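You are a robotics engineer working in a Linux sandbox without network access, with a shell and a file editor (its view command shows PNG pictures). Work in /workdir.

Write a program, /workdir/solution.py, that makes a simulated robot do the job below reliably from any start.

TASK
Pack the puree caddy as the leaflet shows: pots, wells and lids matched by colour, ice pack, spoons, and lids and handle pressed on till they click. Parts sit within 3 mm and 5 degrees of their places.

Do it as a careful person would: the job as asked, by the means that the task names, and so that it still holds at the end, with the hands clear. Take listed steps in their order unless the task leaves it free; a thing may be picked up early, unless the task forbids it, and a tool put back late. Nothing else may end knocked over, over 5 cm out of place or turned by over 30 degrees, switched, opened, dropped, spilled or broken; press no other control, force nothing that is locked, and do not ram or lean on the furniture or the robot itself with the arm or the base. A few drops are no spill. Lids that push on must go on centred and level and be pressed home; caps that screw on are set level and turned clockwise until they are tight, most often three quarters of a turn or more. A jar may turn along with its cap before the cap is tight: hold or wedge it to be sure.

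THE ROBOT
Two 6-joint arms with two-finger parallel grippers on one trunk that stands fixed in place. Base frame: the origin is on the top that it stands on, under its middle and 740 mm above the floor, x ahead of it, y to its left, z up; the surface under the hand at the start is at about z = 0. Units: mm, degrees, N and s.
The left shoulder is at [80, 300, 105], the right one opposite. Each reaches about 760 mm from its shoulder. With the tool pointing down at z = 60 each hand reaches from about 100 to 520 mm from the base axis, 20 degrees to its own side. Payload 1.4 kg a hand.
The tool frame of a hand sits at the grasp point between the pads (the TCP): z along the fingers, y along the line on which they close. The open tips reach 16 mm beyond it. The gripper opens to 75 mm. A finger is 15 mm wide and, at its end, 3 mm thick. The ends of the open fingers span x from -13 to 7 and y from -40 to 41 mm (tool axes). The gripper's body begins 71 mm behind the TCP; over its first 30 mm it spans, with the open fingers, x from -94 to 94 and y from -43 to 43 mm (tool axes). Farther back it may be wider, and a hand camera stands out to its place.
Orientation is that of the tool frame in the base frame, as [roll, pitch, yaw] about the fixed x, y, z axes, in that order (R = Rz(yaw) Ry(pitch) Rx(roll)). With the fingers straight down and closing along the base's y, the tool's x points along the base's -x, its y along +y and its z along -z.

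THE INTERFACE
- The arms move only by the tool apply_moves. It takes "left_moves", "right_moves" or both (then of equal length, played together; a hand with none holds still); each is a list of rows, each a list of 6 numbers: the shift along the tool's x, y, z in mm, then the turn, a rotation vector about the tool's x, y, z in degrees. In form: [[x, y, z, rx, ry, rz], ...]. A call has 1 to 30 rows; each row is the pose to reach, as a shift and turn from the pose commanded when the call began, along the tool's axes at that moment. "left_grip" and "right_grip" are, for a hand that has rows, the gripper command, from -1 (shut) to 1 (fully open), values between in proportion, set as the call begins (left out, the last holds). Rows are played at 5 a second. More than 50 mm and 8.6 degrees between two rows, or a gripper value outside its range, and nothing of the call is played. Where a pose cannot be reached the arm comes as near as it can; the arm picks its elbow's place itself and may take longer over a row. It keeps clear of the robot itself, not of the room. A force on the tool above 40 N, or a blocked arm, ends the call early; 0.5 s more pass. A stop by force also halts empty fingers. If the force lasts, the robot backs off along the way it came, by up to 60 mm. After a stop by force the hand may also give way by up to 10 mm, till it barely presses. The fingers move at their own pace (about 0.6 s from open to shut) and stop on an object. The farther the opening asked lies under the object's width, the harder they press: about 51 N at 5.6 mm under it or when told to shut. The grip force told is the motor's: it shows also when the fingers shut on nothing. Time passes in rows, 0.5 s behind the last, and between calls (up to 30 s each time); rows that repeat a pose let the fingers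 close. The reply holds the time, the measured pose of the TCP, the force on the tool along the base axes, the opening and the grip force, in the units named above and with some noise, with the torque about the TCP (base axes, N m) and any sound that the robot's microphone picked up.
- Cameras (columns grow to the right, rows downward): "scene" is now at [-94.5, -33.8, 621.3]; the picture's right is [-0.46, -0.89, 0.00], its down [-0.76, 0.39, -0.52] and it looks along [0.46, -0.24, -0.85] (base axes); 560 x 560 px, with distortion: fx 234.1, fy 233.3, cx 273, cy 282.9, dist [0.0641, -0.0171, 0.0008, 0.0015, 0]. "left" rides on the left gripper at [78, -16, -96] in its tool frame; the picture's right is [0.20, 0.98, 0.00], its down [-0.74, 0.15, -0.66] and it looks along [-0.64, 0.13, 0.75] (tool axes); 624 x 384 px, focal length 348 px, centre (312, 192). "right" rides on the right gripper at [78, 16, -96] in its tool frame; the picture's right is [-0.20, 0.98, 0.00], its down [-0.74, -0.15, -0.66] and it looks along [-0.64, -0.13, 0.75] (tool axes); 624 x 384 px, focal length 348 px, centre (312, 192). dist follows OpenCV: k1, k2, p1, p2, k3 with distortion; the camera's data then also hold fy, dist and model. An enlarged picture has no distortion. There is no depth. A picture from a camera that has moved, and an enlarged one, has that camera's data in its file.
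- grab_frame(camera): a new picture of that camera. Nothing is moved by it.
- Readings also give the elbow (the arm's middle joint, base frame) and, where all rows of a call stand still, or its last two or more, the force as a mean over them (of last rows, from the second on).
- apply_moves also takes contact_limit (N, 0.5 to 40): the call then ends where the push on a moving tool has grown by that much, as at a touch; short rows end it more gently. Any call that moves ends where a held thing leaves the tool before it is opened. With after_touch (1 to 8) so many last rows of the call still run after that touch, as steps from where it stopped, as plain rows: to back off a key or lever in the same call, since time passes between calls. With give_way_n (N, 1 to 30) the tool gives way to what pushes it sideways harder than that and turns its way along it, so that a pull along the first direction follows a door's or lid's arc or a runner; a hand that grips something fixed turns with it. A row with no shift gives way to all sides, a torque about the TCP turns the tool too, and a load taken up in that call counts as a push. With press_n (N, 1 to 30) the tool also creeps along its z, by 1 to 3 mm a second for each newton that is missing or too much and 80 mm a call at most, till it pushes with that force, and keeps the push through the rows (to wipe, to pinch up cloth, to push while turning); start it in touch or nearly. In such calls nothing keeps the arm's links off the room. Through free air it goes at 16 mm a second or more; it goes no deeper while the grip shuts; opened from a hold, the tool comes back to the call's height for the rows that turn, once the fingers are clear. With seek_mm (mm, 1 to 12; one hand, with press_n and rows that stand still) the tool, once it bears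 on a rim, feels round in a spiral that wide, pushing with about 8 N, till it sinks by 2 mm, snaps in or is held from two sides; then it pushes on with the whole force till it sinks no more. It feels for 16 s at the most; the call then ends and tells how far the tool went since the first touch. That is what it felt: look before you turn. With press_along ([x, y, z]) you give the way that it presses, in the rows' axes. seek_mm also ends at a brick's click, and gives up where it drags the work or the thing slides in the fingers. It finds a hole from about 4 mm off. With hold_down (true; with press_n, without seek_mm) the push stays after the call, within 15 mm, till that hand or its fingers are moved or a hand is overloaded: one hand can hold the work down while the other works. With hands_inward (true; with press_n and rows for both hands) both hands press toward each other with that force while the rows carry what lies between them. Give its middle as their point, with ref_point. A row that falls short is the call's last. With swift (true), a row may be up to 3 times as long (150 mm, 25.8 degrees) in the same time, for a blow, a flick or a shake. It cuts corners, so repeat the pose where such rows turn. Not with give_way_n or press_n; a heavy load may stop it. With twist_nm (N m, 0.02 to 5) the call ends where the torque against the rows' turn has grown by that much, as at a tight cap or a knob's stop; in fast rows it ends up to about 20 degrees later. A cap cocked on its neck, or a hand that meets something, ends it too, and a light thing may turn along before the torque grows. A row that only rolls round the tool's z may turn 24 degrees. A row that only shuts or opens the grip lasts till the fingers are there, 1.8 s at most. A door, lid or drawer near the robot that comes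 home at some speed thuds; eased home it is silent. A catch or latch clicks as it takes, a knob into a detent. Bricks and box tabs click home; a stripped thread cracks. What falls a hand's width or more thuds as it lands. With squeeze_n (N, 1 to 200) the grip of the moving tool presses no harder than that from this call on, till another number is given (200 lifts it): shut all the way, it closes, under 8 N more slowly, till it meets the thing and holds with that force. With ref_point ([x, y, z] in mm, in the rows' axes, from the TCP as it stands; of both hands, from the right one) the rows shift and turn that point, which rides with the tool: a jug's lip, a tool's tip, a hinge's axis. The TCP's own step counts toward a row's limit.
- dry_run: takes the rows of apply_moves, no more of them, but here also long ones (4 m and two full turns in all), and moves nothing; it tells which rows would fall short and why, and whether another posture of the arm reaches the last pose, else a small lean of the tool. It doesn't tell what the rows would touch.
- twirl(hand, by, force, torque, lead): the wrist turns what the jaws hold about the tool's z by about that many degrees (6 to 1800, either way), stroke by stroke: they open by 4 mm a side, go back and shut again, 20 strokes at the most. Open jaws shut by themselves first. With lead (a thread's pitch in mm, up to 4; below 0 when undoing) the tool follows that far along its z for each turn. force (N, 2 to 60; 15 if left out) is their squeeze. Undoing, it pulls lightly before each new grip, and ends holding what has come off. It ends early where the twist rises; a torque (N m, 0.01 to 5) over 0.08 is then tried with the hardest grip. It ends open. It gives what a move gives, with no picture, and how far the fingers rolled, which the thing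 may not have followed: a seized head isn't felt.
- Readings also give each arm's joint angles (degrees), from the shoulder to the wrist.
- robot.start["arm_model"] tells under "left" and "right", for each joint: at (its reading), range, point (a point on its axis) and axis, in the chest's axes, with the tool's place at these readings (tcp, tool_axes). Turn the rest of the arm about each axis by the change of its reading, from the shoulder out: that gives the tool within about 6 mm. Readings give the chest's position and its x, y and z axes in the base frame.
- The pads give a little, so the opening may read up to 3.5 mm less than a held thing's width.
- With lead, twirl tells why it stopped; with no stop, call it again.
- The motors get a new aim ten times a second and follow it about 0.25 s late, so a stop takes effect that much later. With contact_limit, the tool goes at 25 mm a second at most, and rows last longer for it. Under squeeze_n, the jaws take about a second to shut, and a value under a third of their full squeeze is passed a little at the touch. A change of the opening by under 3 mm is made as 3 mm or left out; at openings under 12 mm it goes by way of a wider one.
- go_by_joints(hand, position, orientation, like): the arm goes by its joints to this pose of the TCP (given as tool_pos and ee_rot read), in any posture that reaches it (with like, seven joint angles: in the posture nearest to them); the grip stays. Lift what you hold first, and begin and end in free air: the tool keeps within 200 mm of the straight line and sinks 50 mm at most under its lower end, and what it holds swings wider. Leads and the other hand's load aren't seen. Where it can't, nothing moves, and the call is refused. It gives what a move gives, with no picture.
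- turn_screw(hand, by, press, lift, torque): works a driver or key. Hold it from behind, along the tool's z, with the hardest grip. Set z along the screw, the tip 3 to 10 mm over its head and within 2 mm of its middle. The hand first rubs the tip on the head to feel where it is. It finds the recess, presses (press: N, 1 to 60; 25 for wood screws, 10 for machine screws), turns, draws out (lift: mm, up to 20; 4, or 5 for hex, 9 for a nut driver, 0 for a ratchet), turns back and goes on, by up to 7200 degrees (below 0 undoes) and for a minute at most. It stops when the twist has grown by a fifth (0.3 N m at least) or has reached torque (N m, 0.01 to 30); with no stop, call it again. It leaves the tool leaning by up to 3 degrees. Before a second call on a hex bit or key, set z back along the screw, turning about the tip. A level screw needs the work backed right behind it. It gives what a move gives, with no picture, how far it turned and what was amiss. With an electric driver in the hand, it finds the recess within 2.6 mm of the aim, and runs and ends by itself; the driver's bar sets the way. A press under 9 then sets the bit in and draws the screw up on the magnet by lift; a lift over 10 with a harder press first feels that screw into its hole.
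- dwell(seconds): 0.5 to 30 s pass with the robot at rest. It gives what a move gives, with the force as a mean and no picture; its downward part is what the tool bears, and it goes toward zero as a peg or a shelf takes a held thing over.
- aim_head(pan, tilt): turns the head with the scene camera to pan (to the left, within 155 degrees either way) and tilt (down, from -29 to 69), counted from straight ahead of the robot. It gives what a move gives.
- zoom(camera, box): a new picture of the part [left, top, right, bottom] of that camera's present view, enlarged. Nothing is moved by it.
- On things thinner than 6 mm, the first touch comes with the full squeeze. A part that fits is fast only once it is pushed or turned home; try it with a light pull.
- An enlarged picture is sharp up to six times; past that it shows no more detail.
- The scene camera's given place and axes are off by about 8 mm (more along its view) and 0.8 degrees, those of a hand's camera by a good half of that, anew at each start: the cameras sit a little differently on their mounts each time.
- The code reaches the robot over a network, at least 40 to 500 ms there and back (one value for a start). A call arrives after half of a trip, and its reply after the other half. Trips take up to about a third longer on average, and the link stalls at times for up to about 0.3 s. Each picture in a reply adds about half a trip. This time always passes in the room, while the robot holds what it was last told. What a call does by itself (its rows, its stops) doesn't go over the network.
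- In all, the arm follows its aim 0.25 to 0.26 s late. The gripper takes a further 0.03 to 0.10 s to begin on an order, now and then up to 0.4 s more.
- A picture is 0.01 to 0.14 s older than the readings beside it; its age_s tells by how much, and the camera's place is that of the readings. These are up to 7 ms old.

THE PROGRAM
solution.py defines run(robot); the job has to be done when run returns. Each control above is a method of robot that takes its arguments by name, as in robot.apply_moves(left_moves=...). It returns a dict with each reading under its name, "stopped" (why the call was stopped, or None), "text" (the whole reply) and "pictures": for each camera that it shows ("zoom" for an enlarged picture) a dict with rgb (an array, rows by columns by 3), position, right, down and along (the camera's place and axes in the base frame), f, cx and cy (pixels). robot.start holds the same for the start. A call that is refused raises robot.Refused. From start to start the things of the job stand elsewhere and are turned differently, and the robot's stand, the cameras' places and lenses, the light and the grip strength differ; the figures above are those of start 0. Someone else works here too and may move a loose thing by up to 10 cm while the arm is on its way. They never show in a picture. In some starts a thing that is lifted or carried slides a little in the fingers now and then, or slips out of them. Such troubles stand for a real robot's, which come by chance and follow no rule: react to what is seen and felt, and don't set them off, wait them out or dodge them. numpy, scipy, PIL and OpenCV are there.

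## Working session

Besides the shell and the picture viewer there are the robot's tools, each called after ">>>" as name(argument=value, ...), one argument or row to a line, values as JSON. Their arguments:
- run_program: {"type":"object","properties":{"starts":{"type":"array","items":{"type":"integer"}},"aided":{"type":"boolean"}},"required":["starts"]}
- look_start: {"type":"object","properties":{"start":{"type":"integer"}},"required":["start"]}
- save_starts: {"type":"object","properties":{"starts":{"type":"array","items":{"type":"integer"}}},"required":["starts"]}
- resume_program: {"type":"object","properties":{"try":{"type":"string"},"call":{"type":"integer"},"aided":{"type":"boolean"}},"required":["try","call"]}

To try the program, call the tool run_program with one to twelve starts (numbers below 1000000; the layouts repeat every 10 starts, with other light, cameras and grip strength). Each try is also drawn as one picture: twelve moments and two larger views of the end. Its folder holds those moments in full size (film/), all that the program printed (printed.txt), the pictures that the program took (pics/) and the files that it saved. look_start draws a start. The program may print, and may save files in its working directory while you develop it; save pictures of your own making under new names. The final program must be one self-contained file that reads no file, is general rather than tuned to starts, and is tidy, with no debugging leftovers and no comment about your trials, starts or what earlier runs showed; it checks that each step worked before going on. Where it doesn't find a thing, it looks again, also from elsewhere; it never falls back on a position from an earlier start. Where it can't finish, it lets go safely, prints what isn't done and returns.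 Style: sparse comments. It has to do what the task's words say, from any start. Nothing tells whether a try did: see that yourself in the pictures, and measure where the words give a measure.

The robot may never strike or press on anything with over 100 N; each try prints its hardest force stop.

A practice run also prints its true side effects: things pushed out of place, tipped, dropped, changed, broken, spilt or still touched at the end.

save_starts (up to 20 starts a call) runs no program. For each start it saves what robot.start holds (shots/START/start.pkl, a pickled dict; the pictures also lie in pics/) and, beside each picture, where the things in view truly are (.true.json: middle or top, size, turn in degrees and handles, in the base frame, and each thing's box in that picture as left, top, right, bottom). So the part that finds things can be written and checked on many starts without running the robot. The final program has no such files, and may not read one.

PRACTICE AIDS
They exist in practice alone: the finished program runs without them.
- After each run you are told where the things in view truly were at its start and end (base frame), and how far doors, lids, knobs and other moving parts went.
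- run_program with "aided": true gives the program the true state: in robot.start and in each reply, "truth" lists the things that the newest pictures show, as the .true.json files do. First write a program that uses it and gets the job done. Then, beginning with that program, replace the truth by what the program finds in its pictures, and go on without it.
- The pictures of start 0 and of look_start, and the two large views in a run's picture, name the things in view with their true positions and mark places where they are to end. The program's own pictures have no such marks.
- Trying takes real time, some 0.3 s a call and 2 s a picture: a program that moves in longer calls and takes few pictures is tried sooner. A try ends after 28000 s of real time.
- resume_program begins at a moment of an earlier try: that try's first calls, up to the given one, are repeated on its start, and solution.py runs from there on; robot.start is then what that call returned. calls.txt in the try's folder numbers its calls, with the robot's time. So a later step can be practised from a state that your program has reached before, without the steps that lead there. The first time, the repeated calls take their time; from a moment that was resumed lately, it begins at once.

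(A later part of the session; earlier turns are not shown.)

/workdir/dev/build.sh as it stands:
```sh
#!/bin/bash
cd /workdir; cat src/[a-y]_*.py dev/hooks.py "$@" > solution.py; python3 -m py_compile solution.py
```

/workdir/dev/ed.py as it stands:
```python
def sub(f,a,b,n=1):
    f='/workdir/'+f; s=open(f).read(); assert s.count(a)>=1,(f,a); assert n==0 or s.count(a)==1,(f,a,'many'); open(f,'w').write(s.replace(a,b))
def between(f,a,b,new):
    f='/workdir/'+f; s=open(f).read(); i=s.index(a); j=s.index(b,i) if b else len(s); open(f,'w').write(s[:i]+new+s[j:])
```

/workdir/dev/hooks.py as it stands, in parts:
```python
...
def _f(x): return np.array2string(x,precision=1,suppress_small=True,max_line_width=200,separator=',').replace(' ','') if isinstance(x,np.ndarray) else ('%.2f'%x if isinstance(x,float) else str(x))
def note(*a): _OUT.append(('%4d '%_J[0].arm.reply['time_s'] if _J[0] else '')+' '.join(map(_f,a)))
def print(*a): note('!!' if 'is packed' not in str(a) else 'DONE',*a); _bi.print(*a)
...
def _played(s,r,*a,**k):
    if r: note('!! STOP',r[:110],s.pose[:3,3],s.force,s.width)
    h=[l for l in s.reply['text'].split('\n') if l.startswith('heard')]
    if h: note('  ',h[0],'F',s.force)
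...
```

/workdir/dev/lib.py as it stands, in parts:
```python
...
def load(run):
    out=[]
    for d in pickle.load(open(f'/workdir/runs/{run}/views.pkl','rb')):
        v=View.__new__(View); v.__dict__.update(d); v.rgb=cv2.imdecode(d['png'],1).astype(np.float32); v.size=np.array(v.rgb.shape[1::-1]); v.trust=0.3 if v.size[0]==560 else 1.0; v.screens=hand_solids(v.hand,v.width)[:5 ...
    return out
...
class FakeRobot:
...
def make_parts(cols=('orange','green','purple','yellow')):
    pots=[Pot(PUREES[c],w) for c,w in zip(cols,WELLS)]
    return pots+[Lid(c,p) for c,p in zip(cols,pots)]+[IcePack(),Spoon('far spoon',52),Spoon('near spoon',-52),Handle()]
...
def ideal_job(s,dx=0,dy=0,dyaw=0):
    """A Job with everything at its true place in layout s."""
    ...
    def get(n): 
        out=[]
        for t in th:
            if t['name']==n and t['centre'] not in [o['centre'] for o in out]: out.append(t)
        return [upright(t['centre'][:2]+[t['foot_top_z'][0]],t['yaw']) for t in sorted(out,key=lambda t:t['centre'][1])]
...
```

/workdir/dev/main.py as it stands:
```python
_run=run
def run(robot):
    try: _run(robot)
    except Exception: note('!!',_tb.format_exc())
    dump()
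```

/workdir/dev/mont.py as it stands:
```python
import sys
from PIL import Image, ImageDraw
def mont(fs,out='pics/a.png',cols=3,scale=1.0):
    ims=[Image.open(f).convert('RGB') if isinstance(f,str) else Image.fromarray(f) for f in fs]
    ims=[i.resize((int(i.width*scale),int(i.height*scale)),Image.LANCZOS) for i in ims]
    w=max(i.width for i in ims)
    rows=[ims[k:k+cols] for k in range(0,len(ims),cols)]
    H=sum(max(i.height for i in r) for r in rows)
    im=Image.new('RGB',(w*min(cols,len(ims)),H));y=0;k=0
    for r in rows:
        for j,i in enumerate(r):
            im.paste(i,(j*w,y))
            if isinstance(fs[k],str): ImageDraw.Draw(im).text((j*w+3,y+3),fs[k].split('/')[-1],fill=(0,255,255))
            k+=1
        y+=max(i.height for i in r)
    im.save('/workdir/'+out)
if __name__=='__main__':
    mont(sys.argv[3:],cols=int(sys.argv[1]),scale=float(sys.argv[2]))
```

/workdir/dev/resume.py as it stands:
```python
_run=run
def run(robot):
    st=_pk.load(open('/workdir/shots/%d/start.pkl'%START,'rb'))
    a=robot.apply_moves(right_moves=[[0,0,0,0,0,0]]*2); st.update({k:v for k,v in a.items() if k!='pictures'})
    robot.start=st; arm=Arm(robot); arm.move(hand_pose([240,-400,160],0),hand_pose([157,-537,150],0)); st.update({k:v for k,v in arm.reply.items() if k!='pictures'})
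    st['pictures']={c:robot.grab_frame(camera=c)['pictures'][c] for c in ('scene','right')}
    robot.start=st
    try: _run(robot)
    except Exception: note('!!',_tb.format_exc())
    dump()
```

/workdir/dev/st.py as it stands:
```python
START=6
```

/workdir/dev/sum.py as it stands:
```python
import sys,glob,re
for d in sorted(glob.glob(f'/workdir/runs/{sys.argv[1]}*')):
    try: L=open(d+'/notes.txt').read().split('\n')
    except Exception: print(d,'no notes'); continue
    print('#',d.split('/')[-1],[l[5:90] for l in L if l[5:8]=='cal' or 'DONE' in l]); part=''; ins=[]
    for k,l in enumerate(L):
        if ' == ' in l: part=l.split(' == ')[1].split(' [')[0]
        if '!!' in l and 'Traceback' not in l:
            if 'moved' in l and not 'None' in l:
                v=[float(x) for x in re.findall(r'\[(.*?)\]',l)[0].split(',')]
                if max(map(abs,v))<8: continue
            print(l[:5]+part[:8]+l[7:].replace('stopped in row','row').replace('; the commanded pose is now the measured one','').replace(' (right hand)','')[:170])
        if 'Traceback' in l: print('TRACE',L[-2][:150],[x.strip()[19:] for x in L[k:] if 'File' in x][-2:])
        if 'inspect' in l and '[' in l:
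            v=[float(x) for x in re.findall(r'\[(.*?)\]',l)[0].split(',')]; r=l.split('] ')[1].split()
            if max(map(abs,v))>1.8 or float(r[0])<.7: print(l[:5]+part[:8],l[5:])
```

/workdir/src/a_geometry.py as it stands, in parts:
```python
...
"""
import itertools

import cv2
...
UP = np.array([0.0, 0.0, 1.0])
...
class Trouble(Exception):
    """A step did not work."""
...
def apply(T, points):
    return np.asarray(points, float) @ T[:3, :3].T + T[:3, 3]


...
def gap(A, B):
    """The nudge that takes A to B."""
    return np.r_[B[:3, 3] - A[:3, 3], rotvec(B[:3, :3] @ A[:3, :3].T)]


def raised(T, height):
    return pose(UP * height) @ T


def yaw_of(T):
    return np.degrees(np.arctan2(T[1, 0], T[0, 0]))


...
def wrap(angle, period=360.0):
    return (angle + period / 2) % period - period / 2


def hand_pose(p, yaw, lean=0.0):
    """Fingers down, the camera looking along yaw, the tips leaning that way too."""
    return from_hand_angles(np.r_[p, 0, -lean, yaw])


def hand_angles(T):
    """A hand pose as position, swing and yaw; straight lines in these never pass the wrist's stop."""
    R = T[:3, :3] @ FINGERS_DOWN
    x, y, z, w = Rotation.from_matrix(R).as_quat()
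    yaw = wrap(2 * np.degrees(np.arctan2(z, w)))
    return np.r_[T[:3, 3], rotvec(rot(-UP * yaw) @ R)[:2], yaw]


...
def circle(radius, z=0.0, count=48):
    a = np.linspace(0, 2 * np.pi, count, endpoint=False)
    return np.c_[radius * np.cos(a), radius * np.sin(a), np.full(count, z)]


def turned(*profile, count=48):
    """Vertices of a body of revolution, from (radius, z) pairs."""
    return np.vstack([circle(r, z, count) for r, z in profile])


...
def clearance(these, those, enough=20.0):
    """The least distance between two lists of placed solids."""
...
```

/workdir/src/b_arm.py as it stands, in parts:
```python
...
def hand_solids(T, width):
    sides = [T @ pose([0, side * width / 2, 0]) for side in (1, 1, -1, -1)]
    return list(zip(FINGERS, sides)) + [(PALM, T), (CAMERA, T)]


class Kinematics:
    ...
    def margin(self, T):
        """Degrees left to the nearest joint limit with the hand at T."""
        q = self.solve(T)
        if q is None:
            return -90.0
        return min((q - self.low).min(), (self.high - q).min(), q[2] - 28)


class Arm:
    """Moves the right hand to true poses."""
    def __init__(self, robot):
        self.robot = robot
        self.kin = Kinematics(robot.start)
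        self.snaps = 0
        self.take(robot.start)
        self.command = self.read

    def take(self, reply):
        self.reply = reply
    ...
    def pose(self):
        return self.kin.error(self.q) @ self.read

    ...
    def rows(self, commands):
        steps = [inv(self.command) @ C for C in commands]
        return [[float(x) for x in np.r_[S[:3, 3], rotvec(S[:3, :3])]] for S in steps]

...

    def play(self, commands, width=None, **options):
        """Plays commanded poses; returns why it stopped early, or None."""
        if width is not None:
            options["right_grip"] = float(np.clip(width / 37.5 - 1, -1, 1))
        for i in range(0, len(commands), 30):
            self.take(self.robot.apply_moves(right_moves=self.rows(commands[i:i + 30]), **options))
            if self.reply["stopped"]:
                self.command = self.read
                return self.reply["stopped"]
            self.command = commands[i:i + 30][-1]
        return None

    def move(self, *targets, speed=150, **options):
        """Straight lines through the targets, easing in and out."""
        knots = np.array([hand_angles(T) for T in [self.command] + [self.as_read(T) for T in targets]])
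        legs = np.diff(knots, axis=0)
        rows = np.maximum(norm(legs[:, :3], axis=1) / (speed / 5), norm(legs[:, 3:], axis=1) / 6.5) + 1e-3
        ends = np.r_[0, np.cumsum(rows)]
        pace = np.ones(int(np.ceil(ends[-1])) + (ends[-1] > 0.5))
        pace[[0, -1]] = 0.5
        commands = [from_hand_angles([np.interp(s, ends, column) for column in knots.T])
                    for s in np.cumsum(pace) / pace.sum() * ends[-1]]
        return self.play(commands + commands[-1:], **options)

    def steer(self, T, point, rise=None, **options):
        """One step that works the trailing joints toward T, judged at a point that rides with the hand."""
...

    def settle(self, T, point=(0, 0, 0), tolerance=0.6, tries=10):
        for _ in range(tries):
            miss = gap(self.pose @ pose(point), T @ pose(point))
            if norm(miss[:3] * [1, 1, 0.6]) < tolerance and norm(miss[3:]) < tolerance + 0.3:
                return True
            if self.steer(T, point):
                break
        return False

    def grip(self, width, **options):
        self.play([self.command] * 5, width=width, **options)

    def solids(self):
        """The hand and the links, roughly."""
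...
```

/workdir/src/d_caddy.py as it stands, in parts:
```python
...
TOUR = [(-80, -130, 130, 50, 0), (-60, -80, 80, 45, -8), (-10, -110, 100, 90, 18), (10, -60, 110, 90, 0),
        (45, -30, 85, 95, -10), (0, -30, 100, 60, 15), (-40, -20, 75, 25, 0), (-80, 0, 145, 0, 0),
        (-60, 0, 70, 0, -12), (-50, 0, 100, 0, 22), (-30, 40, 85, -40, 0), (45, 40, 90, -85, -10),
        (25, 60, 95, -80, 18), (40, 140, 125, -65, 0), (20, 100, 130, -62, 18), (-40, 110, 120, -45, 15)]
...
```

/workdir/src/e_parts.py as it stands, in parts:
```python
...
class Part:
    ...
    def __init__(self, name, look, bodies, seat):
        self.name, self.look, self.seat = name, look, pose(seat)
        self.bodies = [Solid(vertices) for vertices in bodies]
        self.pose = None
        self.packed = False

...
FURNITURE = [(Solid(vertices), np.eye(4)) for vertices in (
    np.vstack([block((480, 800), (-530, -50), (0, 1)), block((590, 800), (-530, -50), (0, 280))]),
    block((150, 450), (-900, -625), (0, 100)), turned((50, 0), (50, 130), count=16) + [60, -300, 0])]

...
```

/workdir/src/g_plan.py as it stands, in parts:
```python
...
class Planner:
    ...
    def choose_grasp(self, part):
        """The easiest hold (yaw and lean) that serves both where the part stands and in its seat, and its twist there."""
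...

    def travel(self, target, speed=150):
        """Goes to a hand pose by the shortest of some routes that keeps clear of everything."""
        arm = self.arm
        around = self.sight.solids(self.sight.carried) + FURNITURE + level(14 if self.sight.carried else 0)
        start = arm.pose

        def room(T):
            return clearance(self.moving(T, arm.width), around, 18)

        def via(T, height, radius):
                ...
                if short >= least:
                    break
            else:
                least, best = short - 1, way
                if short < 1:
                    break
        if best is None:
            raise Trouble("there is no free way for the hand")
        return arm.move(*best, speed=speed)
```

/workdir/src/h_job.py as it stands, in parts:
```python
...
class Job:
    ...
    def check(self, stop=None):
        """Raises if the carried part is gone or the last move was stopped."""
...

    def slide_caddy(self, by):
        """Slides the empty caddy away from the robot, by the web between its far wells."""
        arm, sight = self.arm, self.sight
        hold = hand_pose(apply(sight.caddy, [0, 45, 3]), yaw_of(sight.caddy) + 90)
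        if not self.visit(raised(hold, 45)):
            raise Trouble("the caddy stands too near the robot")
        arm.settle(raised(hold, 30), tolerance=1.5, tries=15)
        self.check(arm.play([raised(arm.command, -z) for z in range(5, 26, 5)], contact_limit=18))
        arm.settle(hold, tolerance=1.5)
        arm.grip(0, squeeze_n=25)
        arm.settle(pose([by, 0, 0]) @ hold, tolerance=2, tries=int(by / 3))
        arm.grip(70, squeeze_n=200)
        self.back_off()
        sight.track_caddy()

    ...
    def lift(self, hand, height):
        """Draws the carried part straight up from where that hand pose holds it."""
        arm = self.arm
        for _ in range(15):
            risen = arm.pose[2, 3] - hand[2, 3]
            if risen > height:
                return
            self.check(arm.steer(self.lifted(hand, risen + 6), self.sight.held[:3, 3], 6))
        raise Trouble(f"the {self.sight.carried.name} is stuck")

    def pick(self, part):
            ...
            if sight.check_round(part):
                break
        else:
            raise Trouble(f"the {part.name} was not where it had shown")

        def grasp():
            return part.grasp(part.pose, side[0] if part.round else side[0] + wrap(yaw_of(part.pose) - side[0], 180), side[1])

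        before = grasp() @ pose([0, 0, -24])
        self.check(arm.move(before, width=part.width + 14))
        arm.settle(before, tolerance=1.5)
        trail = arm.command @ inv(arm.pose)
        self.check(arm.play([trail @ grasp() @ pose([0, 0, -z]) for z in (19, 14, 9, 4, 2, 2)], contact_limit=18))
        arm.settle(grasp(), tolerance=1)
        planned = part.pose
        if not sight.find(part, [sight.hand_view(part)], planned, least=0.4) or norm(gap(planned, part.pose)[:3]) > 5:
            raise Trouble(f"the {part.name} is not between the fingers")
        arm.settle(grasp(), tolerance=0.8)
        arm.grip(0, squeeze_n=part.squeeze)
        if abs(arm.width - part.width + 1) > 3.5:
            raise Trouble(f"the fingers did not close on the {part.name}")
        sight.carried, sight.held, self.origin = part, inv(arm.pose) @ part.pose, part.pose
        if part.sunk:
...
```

View /workdir/pics/a.png

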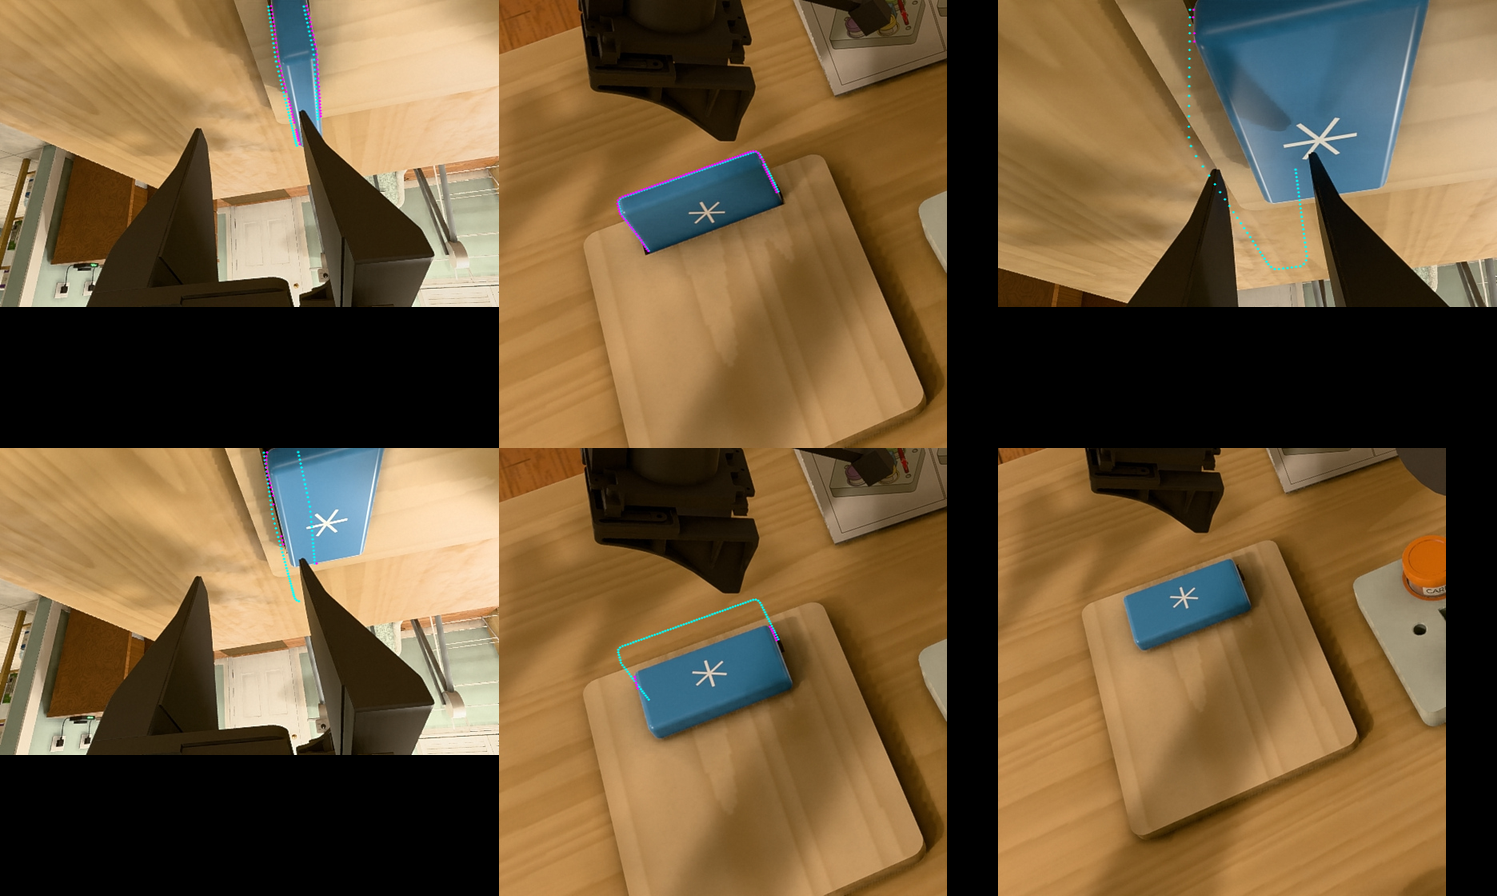

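```bash
cd /workdir/dev; cat > t.py <<'E'
from lib import *
P={p.name:p for p in make_parts()}
for run in ['014_start21','014_start7','014_start8','014_start2','014_start24','019_start6','013_start3','013_start5']:
    print(run,end=' '); seen=set()
    for d in pickle.load(open(f'/workdir/runs/{run}/views.pkl','rb')):
        if d['tag']=='check_round' and d['part'] not in seen and d['poses'].get(d['part']) is not None:
            seen.add(d['part']); p=P[d['part']]; x=apply(inv(d['hand'])@d['poses'][p.name],UP*p.grip)-[-13,0,55+p.bite]
            print(p.name[:3],x.round().astype(int),end=' ')
    print()
E
python3 t.py | sed 's/  */ /g'
```

```text
014_start21 car [-3 -1 1] pea [2 1 1] plu [0 1 1] ban [ 4 -1 2] 
014_start7 car [ 1 -1 2] pea [1 2 0] plu [2 1 1] ban [ 1 -2 2] ora [-2 0 0] gre [-1 1 4] pur [0 1 0] yel [-2 -2 4] ice [2 2 2] far [-1 -2 0] nea [ 3 -1 -1] han [-3 1 -1] 
014_start8 car [ 1 -1 4] pea [3 1 1] plu [ 4 -1 2] ban [ 2 -2 0] ora [ 1 -2 1] gre [-2 0 3] pur [ 1 -1 -1] yel [-3 -1 5] ice [0 3 1] far [-1 -1 0] nea [ 3 0 -1] han [ 1 -4 -1] 
014_start2 car [ 1 -3 2] pea [5 0 1] plu [4 2 1] ban [ 3 -1 1] ora [-2 2 1] gre [1 0 5] pur [ 1 -1 -1] yel [2 0 6] ice [2 6 1] far [-1 -2 2] nea [ 2 -3 1] han [ 0 -3 2] 
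014_start24 car [ 0 -3 1] pea [ 2 1 -1] plu [ 3 -2 -1] ban [ 1 -1 -1] ora [ 0 -1 0] gre [-1 1 4] pur [1 1 1] yel [-3 -1 5] ice [-2 4 2] far [-1 0 0] nea [ 3 -1 0] han [ 2 -4 0] 
019_start6 car [25 14 -1] pea [27 5 0] plu [19 18 0] ban [27 7 -4] ora [-2 -2 -3] gre [1 2 1] pur [ 1 -5 -3] yel [-7 2 2] ice [-5 32 5] 
013_start3 car [2 0 1] pea [0 0 0] plu [2 0 1] ban [ 7 -3 0] ora [ 0 -2 0] gre [-1 1 4] pur [ 1 -2 -2] yel [0 0 5] ice [1 3 1] far [-1 -2 2] nea [3 0 1] han [ 0 -4 1] 
013_start5 car [ 5 -5 2] pea [ 1 -1 0] plu [2 1 0] ban [2 1 0] ora [ 0 -3 0] gre [-2 0 4] pur [0 0 1] yel [-2 -3 3] ice [0 5 1] far [-1 -3 1] nea [ 2 -1 1] han [-1 -3 1] 
```

```bash
cd /workdir; awk '$2>92 && $2<124' runs/019_start6/calls.txt | tr '\n' ';' | sed 's/apply_moves/m/g; s/ s / /g'
cat > dev/exp5.py <<'E'
def run(robot):
    st=_pk.load(open('/workdir/shots/6/start.pkl','rb')); 
    T0=robot.start['text']
    _bi.print(*[l for l in T0.split('\n') if not l.startswith(('left','chest','head'))],sep='\n')
    st.update({k:v for k,v in robot.start.items() if k!='pictures'}); robot.start=st
    arm=Arm(robot); arm.kin.values=arm.kin.values*0
    def show(tag): _bi.print(tag,gap(arm.command,arm.read).round(1),hand_angles(arm.read).round(1))
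    arm.play([arm.command]*3); show('still')
    arm.move(raised(arm.command,110)); show('up')
    arm.move(hand_pose([300,50,160],0)); show('left')
    arm.move(hand_pose([300,-500,160],0)); show('right')
    arm.move(hand_pose([300,-240,160],0)); show('mid')
    r=arm.reply
    r=robot.go_by_joints(hand='right',position=r['right_tool_pos'],orientation=r['right_ee_rot'],like=r['right_joint angles']); C=arm.read; arm.take(r); arm.command=C; show('sync')
    _bi.print(*[l for l in r['text'].split('\n') if not l.startswith(('left','chest','head'))],sep='\n')
    arm.move(hand_pose([300,50,160],0)); show('left')
    arm.move(hand_pose([300,-500,160],0)); show('right')
    arm.move(hand_pose([300,-240,160],0)); show('mid')
E
dev/build.sh dev/exp5.py
```

```text
83 92.5 m;84 93.5 m;85 100.0 m;86 101.1 m;87 102.2 m;88 103.3 m;89 104.3 m;90 105.4 m;91 106.5 m;92 107.6 m;93 108.7 m;94 109.7 m;95 110.8 m;96 111.9 m;97 113.0 m;98 114.0 m;99 115.1 m;100 116.2 m;101 117.2 m;102 118.3 m;103 121.3 m;104 123.2 m;105 123.3 zoom;106 123.6 zoom;
```

>>> resume_program(
  try="019_start6",
  call=102,
)

```text
start 6: the program ran to its end; ended at 143 s after 9 calls; force stops 1, the hardest at 44 N; side effects: none; picture: runs/020_start6/film.png
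truly, at the start (base frame, mm): puree caddy middle [293.0, -243.0, 15.0], turned -90.0 degrees; carrot puree pot middle [338.0, 72.0, 39.0], turned -119.0 degrees; pea puree pot middle [247.0, -18.0, 39.0], turned -99.0 degrees; plum puree pot middle [332.0, -24.0, 39.0], turned -79.0 degrees; banana puree pot middle [254.0, 78.0, 39.0], turned -59.0 degrees; ice pack middle [435.0, 17.0, 35.0], turned -94.0 degrees; feeding spoon middle [393.0, -440.0, 71.0], turned -89.0 degrees; feeding spoon middle [394.0, -520.0, 71.0], turned -89.0 degrees; orange pot lid middle [239.0, -529.0, 15.0], turned -89.0 degrees; green pot lid middle [323.0, -432.0, 15.0], turned -89.0 degrees; purple pot lid middle [238.0, -433.0, 15.0], turned -89.0 degrees; yellow pot lid middle [324.0, -528.0, 15.0], turned -89.0 degrees; caddy handle middle [435.0, -479.0, 70.0], turned -89.0 degrees; right caddy parts board middle [323.0, -480.0, 17.0], turned -89.0 degrees; small laundry bin middle [305.0, -735.0, 38.0], turned -90.0 degrees; orange t-shirt middle [317.0, -742.0, 33.0], its own corners (two of the hem, then the upper outer ends) [[262.0, -773.0, 6.0], [273.0, -707.0, 6.0], [298.0, -658.0, 8.0], [345.0, -766.0, 5.0]], the middle of its top edge [317.0, -680.0, 31.0], 21% lying open
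truly, at the end (base frame, mm): puree caddy middle [214.0, -245.0, 15.0], turned -91.0 degrees; carrot puree pot middle [338.0, 72.0, 39.0], turned -119.0 degrees; pea puree pot middle [247.0, -18.0, 39.0], turned -99.0 degrees; plum puree pot middle [332.0, -24.0, 39.0], turned -79.0 degrees; banana puree pot middle [254.0, 78.0, 39.0], turned -59.0 degrees; ice pack middle [435.0, 17.0, 35.0], turned -94.0 degrees; feeding spoon middle [393.0, -440.0, 71.0], turned -89.0 degrees; feeding spoon middle [394.0, -520.0, 71.0], turned -89.0 degrees; green pot lid middle [323.0, -432.0, 15.0], turned -89.0 degrees; purple pot lid middle [238.0, -433.0, 15.0], turned -89.0 degrees; yellow pot lid middle [324.0, -528.0, 15.0], turned -89.0 degrees; caddy handle middle [435.0, -479.0, 70.0], turned -89.0 degrees; right caddy parts board middle [323.0, -480.0, 17.0], turned -89.0 degrees; puree caddy leaflet middle [598.0, -338.0, 133.0], turned -95.0 degrees; left caddy parts board middle [335.0, 24.0, 7.0], turned -94.0 degrees
time_s: 118.3
right_tool_pos: [244.2, -242.7, 46.8]
right_ee_rot: [-179.5, -4.9, 178.7]
right_wrist_force: [-0.7, -0.4, 11.1]
right_torque: [-0.04, -0.23, 0.04]
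right_width: 0.0
right_grasp_force: 0.0
right_joint angles: [13.4, -0.3, 0.0, 124.2, 61.1, 89.2, 14.6]
right_elbow: [77.8, -295.9, 369.2]
right joints allow a turn about the tool's z of: [110.0, -140.0]
stops so far: 1, the hardest at 44 N
stopped in row 2 (right hand): the force on the tool passed its limit at 44 N (the readings are from after the stop); the commanded pose is now the measured one
still [-0.4 -0.1  0.1  0.   0.2 -0. ] [ 243.8 -242.8   46.9   -0.5    5.1   -1.3]
up [ 3.   0.8 -3.4  0.2 -0.6  0.1] [ 247.2 -241.9  153.4   -0.3    4.3   -1.2]
left [-13.6 -92.4  -5.    0.9   1.    0.1] [ 2.864e+02 -4.240e+01  1.550e+02  9.000e-01  1.000e+00  1.000e-01]
right [-23.1 -78.   -8.8  -0.4   0.5  -1.1] [ 2.769e+02 -5.780e+02  1.512e+02 -4.000e-01  5.000e-01 -1.100e+00]
mid [-19.8 -78.5  -9.2   0.3   1.2   0.1] [ 2.802e+02 -3.185e+02  1.508e+02  3.000e-01  1.200e+00  1.000e-01]
sync [-0.1  0.2  0.   0.1  0.1 -0.1] [ 280.1 -318.3  150.8    0.4    1.3   -0. ]
time_s: 132.3
right_tool_pos: [280.1, -318.3, 150.8]
right_ee_rot: [179.6, -1.3, 180.0]
right_wrist_force: [0.3, -0.6, 0.2]
right_torque: [0.0, -0.02, -0.05]
right_width: 0.0
right_grasp_force: 0.0
right_joint angles: [-4.2, -0.2, 0.0, 99.3, 82.3, 89.7, -4.2]
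right_elbow: [78.9, -301.3, 369.1]
stops so far: 1, the hardest at 44 N
left [ -5.8 -99.3  -2.1   0.9   0.    0.7] [294.2 -49.3 157.9   0.9   0.    0.7]
right [ -4.7 -56.5  -4.9  -0.5   0.   -0.5] [ 2.953e+02 -5.565e+02  1.551e+02 -5.000e-01  0.000e+00 -5.000e-01]
mid [ -4.6 -55.7  -7.1   0.5   0.5   0.6] [ 295.4 -295.7  152.9    0.5    0.5    0.6]
```

```bash
cd /workdir; cat > dev/exp5.py <<'E'
def run(robot):
    st=_pk.load(open('/workdir/shots/6/start.pkl','rb')); 
    st.update({k:v for k,v in robot.start.items() if k!='pictures'}); robot.start=st
    arm=Arm(robot); arm.kin.values=arm.kin.values*0
    def show(tag): _bi.print(tag,_f(gap(arm.command,arm.read)),_f(hand_angles(arm.read)),_f(arm.q),[(k,v) for k,v in arm.reply.items() if not k.startswith(('left','right_','chest','head','text','pict','time','stops','right joints'))])
    arm.move(raised(arm.command,110)); show('up')
    arm.move(hand_pose([300,50,160],0)); show('left')
    arm.play([arm.command]*3); show('still')
    arm.move(hand_pose([300,-240,160],0)); show('mid')
    arm.move(hand_pose([300,-240,260],0)); show('high')
    arm.move(hand_pose([300,-240,140],0)); show('mid')
    arm.move(hand_pose([130,-290,60],0)); show('body')
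    arm.move(hand_pose([300,-240,140],0)); show('mid')
E
dev/build.sh dev/exp5.py; cd dev; sed -i "s/for run in .*/for run in ['014_start6']:/" t.py; python3 t.py
```

```text
014_start6 car [ 1 -2  2] pea [3 2 2] plu [3 1 1] ban [ 3 -5  0] 
```

>>> resume_program(
  try="019_start6",
  call=102,
)

```text
start 6: the program ran to its end; ended at 134 s after 8 calls; force stops 2, the hardest at 61 N; side effects: none; picture: runs/021_start6/film.png
truly, at the start (base frame, mm): puree caddy middle [293.0, -243.0, 15.0], turned -90.0 degrees; carrot puree pot middle [338.0, 72.0, 39.0], turned -119.0 degrees; pea puree pot middle [247.0, -18.0, 39.0], turned -99.0 degrees; plum puree pot middle [332.0, -24.0, 39.0], turned -79.0 degrees; banana puree pot middle [254.0, 78.0, 39.0], turned -59.0 degrees; ice pack middle [435.0, 17.0, 35.0], turned -94.0 degrees; feeding spoon middle [393.0, -440.0, 71.0], turned -89.0 degrees; feeding spoon middle [394.0, -520.0, 71.0], turned -89.0 degrees; orange pot lid middle [239.0, -529.0, 15.0], turned -89.0 degrees; green pot lid middle [323.0, -432.0, 15.0], turned -89.0 degrees; purple pot lid middle [238.0, -433.0, 15.0], turned -89.0 degrees; yellow pot lid middle [324.0, -528.0, 15.0], turned -89.0 degrees; caddy handle middle [435.0, -479.0, 70.0], turned -89.0 degrees; right caddy parts board middle [323.0, -480.0, 17.0], turned -89.0 degrees; small laundry bin middle [305.0, -735.0, 38.0], turned -90.0 degrees; orange t-shirt middle [317.0, -742.0, 33.0], its own corners (two of the hem, then the upper outer ends) [[262.0, -773.0, 6.0], [273.0, -707.0, 6.0], [298.0, -658.0, 8.0], [345.0, -766.0, 5.0]], the middle of its top edge [317.0, -680.0, 31.0], 21% lying open
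truly, at the end (base frame, mm): puree caddy middle [214.0, -245.0, 15.0], turned -91.0 degrees; carrot puree pot middle [338.0, 72.0, 39.0], turned -119.0 degrees; pea puree pot middle [247.0, -18.0, 39.0], turned -99.0 degrees; plum puree pot middle [332.0, -24.0, 39.0], turned -79.0 degrees; banana puree pot middle [254.0, 78.0, 39.0], turned -59.0 degrees; ice pack middle [435.0, 17.0, 35.0], turned -94.0 degrees; feeding spoon middle [393.0, -440.0, 71.0], turned -89.0 degrees; feeding spoon middle [394.0, -520.0, 71.0], turned -89.0 degrees; green pot lid middle [323.0, -432.0, 15.0], turned -89.0 degrees; purple pot lid middle [238.0, -433.0, 15.0], turned -89.0 degrees; caddy handle middle [435.0, -479.0, 70.0], turned -89.0 degrees; right caddy parts board middle [323.0, -480.0, 17.0], turned -89.0 degrees; left caddy parts board middle [335.0, 24.0, 7.0], turned -94.0 degrees; puree caddy leaflet middle [598.0, -338.0, 133.0], turned -95.0 degrees
up [4.1,0.7,-4.1,0.1,-0.5,0.1] [248.3,-242.,152.7,-0.4,4.4,-1.2] [13.3,-3.2,102.3,85.2,89.3,14.5] [('stopped', None)]
left [-16.4,-91.6,-4.,1.,0.9,-0.1] [283.6,-41.6,156.,1.,0.9,-0.1] [43.4,23.3,69.5,87.2,88.7,43.5] [('stopped', None), ('right hand out of reach, approached as far as the arm can', 'row 8 (row 8: joint 4 at its end (1 is at the shoulder); short by 22.0 mm and 0.0 degrees)')]
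still [-16.4,-91.6,-3.7,0.9,1.,-0.2] [283.6,-41.6,156.3,0.9,1.,-0.2] [43.4,23.4,69.3,87.4,88.7,43.6] [('stopped', None)]
mid [-22.,-91.1,-7.9,0.4,1.3,-1.2] [278.,-331.1,152.1,0.4,1.3,-1.2] [-7.2,-0.4,99.1,82.6,89.7,-6.] [('stopped', None)]
high [-18.2,-92.7,-85.,0.3,0.3,-1.1] [281.8,-332.7,175.,0.3,0.3,-1.1] [-7.4,0.3,93.,87.1,89.7,-6.3] [('stopped', None), ('right hand out of reach, approached as far as the arm can', 'row 2 (row 2: joint 4 at its end (1 is at the shoulder); short by 14.0 mm and 0.0 degrees)')]
mid [-23.,-92.3,-83.6,0.4,1.1,-1.] [277.,-332.3,56.4,0.4,1.1,-1.] [-7.3,1.4,119.2,60.6,89.7,-6.3] [('stopped', None)]
body [0.,0.,0.,0.,0.,0.] [255.8,-337.6,45.9,2.9,-4.1,-2.1] [-11.7,-7.,128.9,54.6,86.4,-9.5] [('stopped', 'stopped in row 4 (right hand): the force on the tool passed its limit at 61 N (the readings are from after the stop); the commanded pose is now the measured one'), ('right hand out of reach, approached as far as the arm can', "row 4 (row 4: the arm would meet the robot's body; short by 24.0 mm and 0.0 degrees)"), ('stopped in row 4 (right hand)', 'the force on the tool passed its limit at 61 N (the readings are from after the stop); the commanded pose is now the measured one')]
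mid [-0.2,2.7,0.1,0.2,1.1,-0.2] [299.8,-237.3,140.1,0.2,1.1,-0.2] [12.2,5.,96.2,79.9,89.5,12.4] [('stopped', None)]
```

```bash
cd /workdir/dev; python3 - <<'E'
from ed import *
f='src/b_arm.py'
between(f,'    def play(self','    def move(self','''    def play(self, commands, width=None, **options):
        """Plays commanded poses; returns why it was stopped, or None. A row that falls short ends it too."""
        if width is not None:
            options["right_grip"] = float(np.clip(width / 37.5 - 1, -1, 1))
        for i in range(0, len(commands), 30):
            self.take(self.robot.apply_moves(right_moves=self.rows(commands[i:i + 30]), **options))
            self.short = "out of reach" in self.reply["text"]
            if self.reply["stopped"] or self.short:
                self.command, self.command_known = self.read, not self.short
                return self.reply["stopped"]
            self.command = commands[i:i + 30][-1]
        return None

    def reset_command(self):
        """Commands the present pose outright, as rows that fell short leave the commanded one unknown."""
        if not self.command_known:
            here, reply = self.read, self.reply
            with contextlib.suppress(self.robot.Refused):
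                self.take(self.robot.go_by_joints(hand="right", position=reply["right_tool_pos"],
                                                  orientation=reply["right_ee_rot"], like=reply["right_joint angles"]))
                self.command, self.command_known = here, True

''')
sub(f,"        self.command = self.read\n\n    def take","        self.command, self.command_known, self.short = self.read, True, False\n\n    def take")
sub('src/a_geometry.py',"import itertools\n","import contextlib\nimport itertools\n")
between(f,'    def settle(self','    def grip(self','''    def settle(self, T, point=(0, 0, 0), tolerance=0.6, tries=10):
        """Steers till the hand is at T; returns how far off it is left."""
        for left in range(tries, -1, -1):
            miss = gap(self.pose @ pose(point), T @ pose(point))
            if norm(miss[:3] * [1, 1, 0.6]) < tolerance and norm(miss[3:]) < tolerance + 0.3 or not left or self.steer(T, point):
                return norm(miss[:3])

''')
f='src/g_plan.py'
sub(f,'''        arm = self.arm
        around = self.sight.solids(self.sight.carried)''','''        arm = self.arm
        arm.reset_command()
        around = self.sight.solids(self.sight.carried)''')
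sub(f,'''        return arm.move(*best, speed=speed)''','''        stop = arm.move(*best)
        if not stop and arm.short and norm(gap(arm.pose, target)) > 12:
            arm.reset_command()
            stop = arm.move(*best[np.argmin([norm(gap(arm.pose, T)) for T in best[:-1]]) + 1:]) if len(best) > 1 else None
        return stop or (norm(gap(arm.pose, best[-1])[:3]) > 20 and "the hand fell short of its goal")''')
sub(f,"def travel(self, target, speed=150):","def travel(self, target):")
sub(f,'''keeps clear of everything."""''','''keeps clear of everything; returns what stopped it."""''')
f='src/h_job.py'
sub(f,'''        before = grasp() @ pose([0, 0, -24])
        self.check(arm.move(before, width=part.width + 14))
        arm.settle(before, tolerance=1.5)
        trail = arm.command @ inv(arm.pose)
        self.check(arm.play([trail @ grasp() @ pose([0, 0, -z]) for z in (19, 14, 9, 4, 2, 2)], contact_limit=18))
        arm.settle(grasp(), tolerance=1)
''','''        self.reach_in(grasp(), 23 + part.height - part.grip - part.bite, part.width + 14)
''')
sub(f,'''    def slide_caddy(self''','''    def reach_in(self, hand, distance, width):
        """Lines the open fingers up at a distance from a pose, then moves them straight there, feeling for a touch."""
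        arm, before = self.arm, hand @ pose([0, 0, -distance])
        self.check(arm.move(before, width=width))
        if arm.settle(before, tolerance=1.5, tries=15) > 4:
            raise Trouble("the fingers would not line up")
        trail = arm.command @ inv(arm.pose)
        self.check(arm.play([trail @ hand @ pose([0, 0, -z]) for z in [*np.arange(distance - 5, 2, -5), 2, 2]], contact_limit=18))
        arm.settle(hand, tolerance=1)

    def slide_caddy(self''')
between(f,'''        hold = hand_pose(apply(sight.caddy''','''        arm.grip(70''','''        hold = hand_pose(apply(sight.caddy, [0, 42, 4]), yaw_of(sight.caddy) + 90)
        self.check(self.plan.travel(raised(hold, 45)))
        self.reach_in(hold, 22, 75)
        arm.grip(0, squeeze_n=25)
        if arm.width > 25:
            arm.settle(pose([by, 0, 0]) @ hold, tolerance=2, tries=int(by / 3))
''')
sub('src/e_parts.py',"        self.pose = None\n","        self.height = max(vertices[:, 2].max() for vertices in bodies)\n        self.pose = None\n")
sub('dev/hooks.py',"    h=[l for l in","    if s.short: note('!! SHORT',_sys._getframe(2).f_code.co_name,[l[58:] for l in s.reply['text'].split('\\n') if 'out of reach' in l],hand_angles(s.pose))\n    h=[l for l in")
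sub('dev/resume.py',"st.update({k:v for k,v in arm.reply.items() if k!='pictures'})","arm.command_known=False; arm.reset_command(); st.update({k:v for k,v in arm.reply.items() if k!='pictures'})")
E
./build.sh dev/st.py dev/resume.py
```

```text
(no output)
```

>>> resume_program(
  try="014_start6",
  call=14,
)

```text
start 6: the program ran to its end; ended at 776 s after 614 calls; force stops 0; side effects: none; picture: runs/022_start6/film.png
truly, at the start (base frame, mm): puree caddy middle [293.0, -243.0, 15.0], turned -90.0 degrees; carrot puree pot middle [338.0, 72.0, 39.0], turned -119.0 degrees; pea puree pot middle [247.0, -18.0, 39.0], turned -99.0 degrees; plum puree pot middle [332.0, -24.0, 39.0], turned -79.0 degrees; banana puree pot middle [254.0, 78.0, 39.0], turned -59.0 degrees; ice pack middle [435.0, 17.0, 35.0], turned -94.0 degrees; feeding spoon middle [393.0, -440.0, 71.0], turned -89.0 degrees; feeding spoon middle [394.0, -520.0, 71.0], turned -89.0 degrees; orange pot lid middle [239.0, -529.0, 15.0], turned -89.0 degrees; green pot lid middle [323.0, -432.0, 15.0], turned -89.0 degrees; purple pot lid middle [238.0, -433.0, 15.0], turned -89.0 degrees; yellow pot lid middle [324.0, -528.0, 15.0], turned -89.0 degrees; caddy handle middle [435.0, -479.0, 70.0], turned -89.0 degrees; right caddy parts board middle [323.0, -480.0, 17.0], turned -89.0 degrees; small laundry bin middle [305.0, -735.0, 38.0], turned -90.0 degrees; orange t-shirt middle [317.0, -742.0, 33.0], its own corners (two of the hem, then the upper outer ends) [[262.0, -773.0, 6.0], [273.0, -707.0, 6.0], [298.0, -658.0, 8.0], [345.0, -766.0, 5.0]], the middle of its top edge [317.0, -680.0, 31.0], 21% lying open
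truly, at the end (base frame, mm): puree caddy middle [265.0, -243.0, 15.0], turned -91.0 degrees; carrot puree pot middle [316.0, -201.0, 31.0], turned -91.0 degrees; plum puree pot middle [215.0, -201.0, 31.0], turned -92.0 degrees; banana puree pot middle [214.0, -284.0, 31.0], turned -91.0 degrees; ice pack middle [266.0, -242.0, 37.0], turned -91.0 degrees; feeding spoon middle [212.0, -342.0, 66.0], turned -91.0 degrees; feeding spoon middle [315.0, -343.0, 66.0], turned -91.0 degrees; orange pot lid middle [316.0, -201.0, 55.0], turned -29.0 degrees; green pot lid middle [314.0, -285.0, 55.0], turned -70.0 degrees; purple pot lid middle [215.0, -201.0, 55.0], turned -9.0 degrees; yellow pot lid middle [214.0, -284.0, 55.0], turned -109.0 degrees; caddy handle middle [265.0, -243.0, 67.0], turned -91.0 degrees; right caddy parts board middle [324.0, -480.0, 17.0], turned -89.0 degrees; small laundry bin middle [305.0, -735.0, 38.0], turned -90.0 degrees; orange t-shirt middle [317.0, -742.0, 33.0], its own corners (two of the hem, then the upper outer ends) [[262.0, -773.0, 6.0], [273.0, -707.0, 6.0], [298.0, -658.0, 8.0], [345.0, -766.0, 5.0]], the middle of its top edge [317.0, -680.0, 31.0], 21% lying open; left caddy parts board middle [335.0, 24.0, 7.0], turned -94.0 degrees
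The caddy is packed.
```

```bash
cd /workdir; python3 dev/sum.py $(ls runs | tail -1) | head -50
```

```text
# 022_start6 ['cal [219.4,-244.4,30.] -91.02 10 [11.6,-2.6]', 'cal [270.1,-242.1,30.] -90.82 16 [11.,-3.1]', 'DONE The caddy is packed.']
  23  no visit [132.,-368.,130.,0.,0.,50.]
  23  no visit [152.1,-318.1,80.,0.,8.,45.]
  47  SHORT move [" row 6 (row 6: the arm would meet the robot's body; short by 7.0 mm and 6.0 degrees)"] [190.1,-262.1,80.1,0.5,-3.8,34.4]
  49  SHORT move [" row 2 (row 2: the arm would meet the robot's body; short by 7.0 mm and 7.0 degrees)"] [189.9,-262.1,80.,0.5,-3.6,34.1]
  49  no visit [140.2,-242.8,145.,0.,0.,0.]
  52  SHORT move [" row 2 (row 2: the arm would meet the robot's body; short by 7.0 mm and 8.0 degrees)"] [190.1,-261.8,79.5,0.4,-3.4,33.9]
  54  SHORT move [" row 2 (row 2: the arm would meet the robot's body; short by 8.0 mm and 8.0 degrees)"] [189.9,-261.6,79.1,0.3,-3.2,34.1]
  56  no visit [160.4,-243.5,70.,0.,12.,0.]
  58  SHORT move [" row 2 (row 2: the arm would meet the robot's body; short by 6.0 mm and 8.0 degrees)"] [190.,-261.4,79.2,0.3,-3.2,34.]
  60  SHORT move [" row 2 (row 2: the arm would meet the robot's body; short by 9.0 mm and 9.0 degrees)"] [190.1,-261.7,79.3,0.3,-3.2,33.8]
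  62  no visit [170.4,-243.5,100.,0.,-22.,0.]
  64  SHORT move [" row 2 (row 2: the arm would meet the robot's body; short by 6.0 mm and 7.0 degrees)"] [190.1,-261.8,79.1,0.3,-3.1,33.6]
  66  SHORT move [" row 2 (row 2: the arm would meet the robot's body; short by 6.0 mm and 7.0 degrees)"] [190.2,-261.1,79.3,0.2,-3.2,33.]
  68  no visit [190.4,-203.5,85.,0.,0.,-40.]
 115  slid 55.59 [270.2,-242.2,30.] -90.91
 337 banana pmeasure_held [1.9,0.8,-2.9,-0.1,1.5,-0.]
 345 banana pmeasure_held [-1.9,-1.2,2.6,0.1,-1.,-1.]
 728 handlemeasure_held [1.8,-0.1,-2.3,-0.8,-0.2,-0.5]
```

```bash
cd /workdir/dev; cat > an2.py <<'E'
from lib import *
from scipy.optimize import differential_evolution
D=pickle.load(open('/workdir/runs/016_start6/dry.pkl','rb'))
bad=np.array(["robot's body" in t for T,t in D])
Ts=np.array([T for T,t in D]); X=np.array([hand_angles(T) for T in Ts])
def pt(p): return Ts[:,:3,:3]@np.array(p,float)+Ts[:,:3,3]
im=np.full((500,1500,3),255,np.uint8)
for k,p in enumerate([(85,16,-104),(0,0,-80),(0,0,-150)]):
    P=pt(p); r=norm(P[:,:2]-[60,-300],axis=1)
    for i in range(len(P)): cv2.circle(im,(int(k*500+r[i]*2.4),int(490-(P[i,2]-80)*2.2)),3,(255,0,0) if bad[i] else (0,140,0),-1)
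    for rr in range(0,200,20): cv2.putText(im,str(rr),(int(k*500+rr*2.4),498),0,.4,(0,0,0))
    for z in range(100,300,20): cv2.putText(im,str(z),(k*500,int(490-(z-80)*2.2)),0,.4,(0,0,0))
cv2.imwrite('../pics/a.png',im[...,::-1])
E
python3 an2.py
```

```text
(no output)
```

View /workdir/pics/a.png

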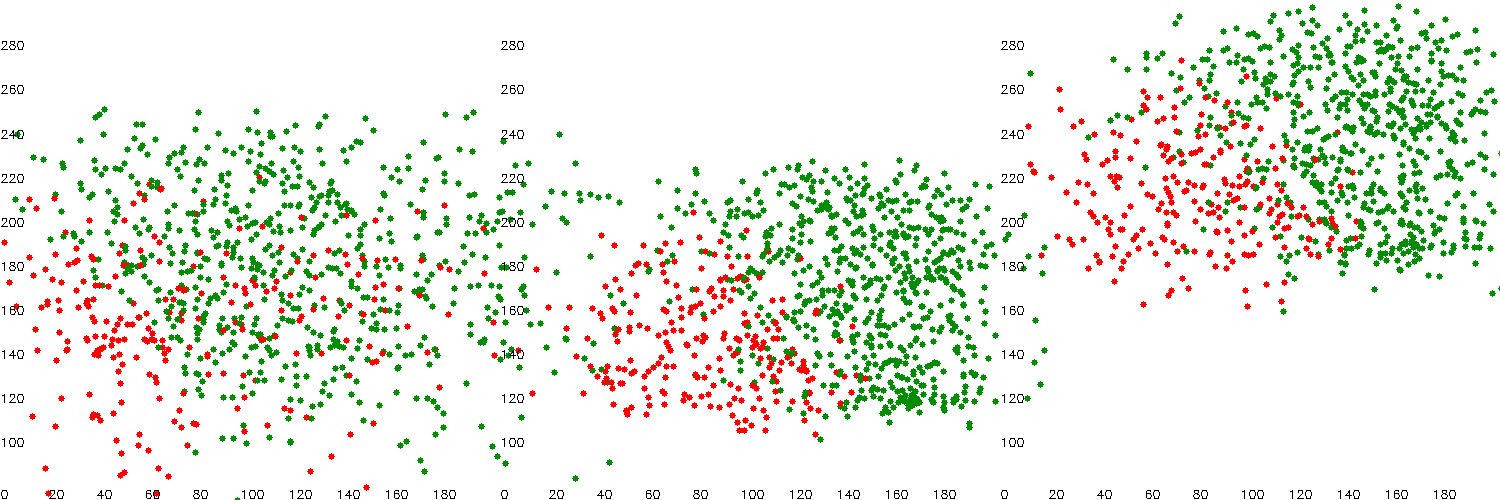

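```bash
cd /workdir/dev; python3 - <<'E'
from ed import *
sub('src/e_parts.py',"turned((50, 0), (50, 130), count=16)","turned((48, 0), (48, 165), count=16)")
between('src/g_plan.py',"        stop = arm.move(*best)\n",None,'''        return arm.move(*best) or (norm(gap(arm.pose, best[-1])[:3]) > 15 and "the hand fell short of its goal")
''')
E
cat > t.py <<'E'
from lib import *
for s,dx in ((0,0),(3,0),(4,0),(4,-14),(7,-40)):
    j=ideal_job(s,dx); S=j.sight; out=[]; j.arm.meets_body=lambda T:False
    for x,y,z,yaw,lean in TOUR:
        T=hand_pose(S.caddy[:3,3]*[1,1,0]+[x,y,z],yaw,lean); m=j.arm.kin.margin(T); c=clearance(hand_solids(T,75),S.solids()+FURNITURE)
        if m<1 or c<12: out.append(((x,y,z,yaw,lean),round(m),round(c)))
    print(s,S.caddy[:2,3],round(yaw_of(S.caddy)),out)
    for p in S.parts:
        (yaw,lean),tw=j.plan.choose_grasp(p); print((round(wrap(yaw)),lean,tw),end=' '); p.pose=S.caddy@p.seat
    print()
E
python3 t.py; ./build.sh dev/main.py
```

```text
0 [ 284. -241.] -91 []
(28, 10, 0) (18, 0, 0) (48, 0, 0) (38, 0, 0) (-20, 5, 40) (-10, 25, 20) (-40, 0, 80) (0, 25, 340) (93, 25, 0) (-90, 20, 0) (-90, 15, 0) (-90, 20, 0) 
3 [ 266. -226.] -88 []
(30, 10, 0) (20, 0, 0) (50, 0, 0) (20, 0, 0) (-7, 0, 20) (-7, 25, 20) (-37, 0, 80) (3, 25, 340) (95, 25, 0) (-87, 15, 0) (-87, 15, 0) (-87, 15, 0) 
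4 [ 262. -242.] -89 [((-50, 0, 100, 0, 22), 27, 12)]
(21, 5, 0) (21, 0, 0) (51, 0, 0) (31, 0, 0) (-9, 0, 20) (-9, 25, 20) (-39, 0, 80) (1, 25, 340) (96, 25, 0) (-89, 20, 0) (-89, 15, 0) (-89, 15, 0) 
4 [ 248. -242.] -89 [((-40, -20, 75, 25, 0), 21, 0), ((-50, 0, 100, 0, 22), 24, 9)]
(21, 5, 0) (21, 0, 0) (51, 0, 0) (21, 0, 0) (-9, 0, 20) (-9, 25, 20) (-39, 0, 80) (1, 25, 340) (96, 25, 0) (-89, 20, 0) (-89, 15, 0) (-89, 15, 0) 
7 [ 250. -225.] -96 [((-40, -20, 75, 25, 0), 21, 9)]
(24, 10, 0) (14, 0, 0) (54, 0, 0) (24, 0, 0) (-19, 0, 60) (-9, 25, 20) (-39, 0, 80) (1, 25, 340) (89, 25, 0) (-89, 15, 0) (-89, 10, 0) (91, 0, 0) 
```

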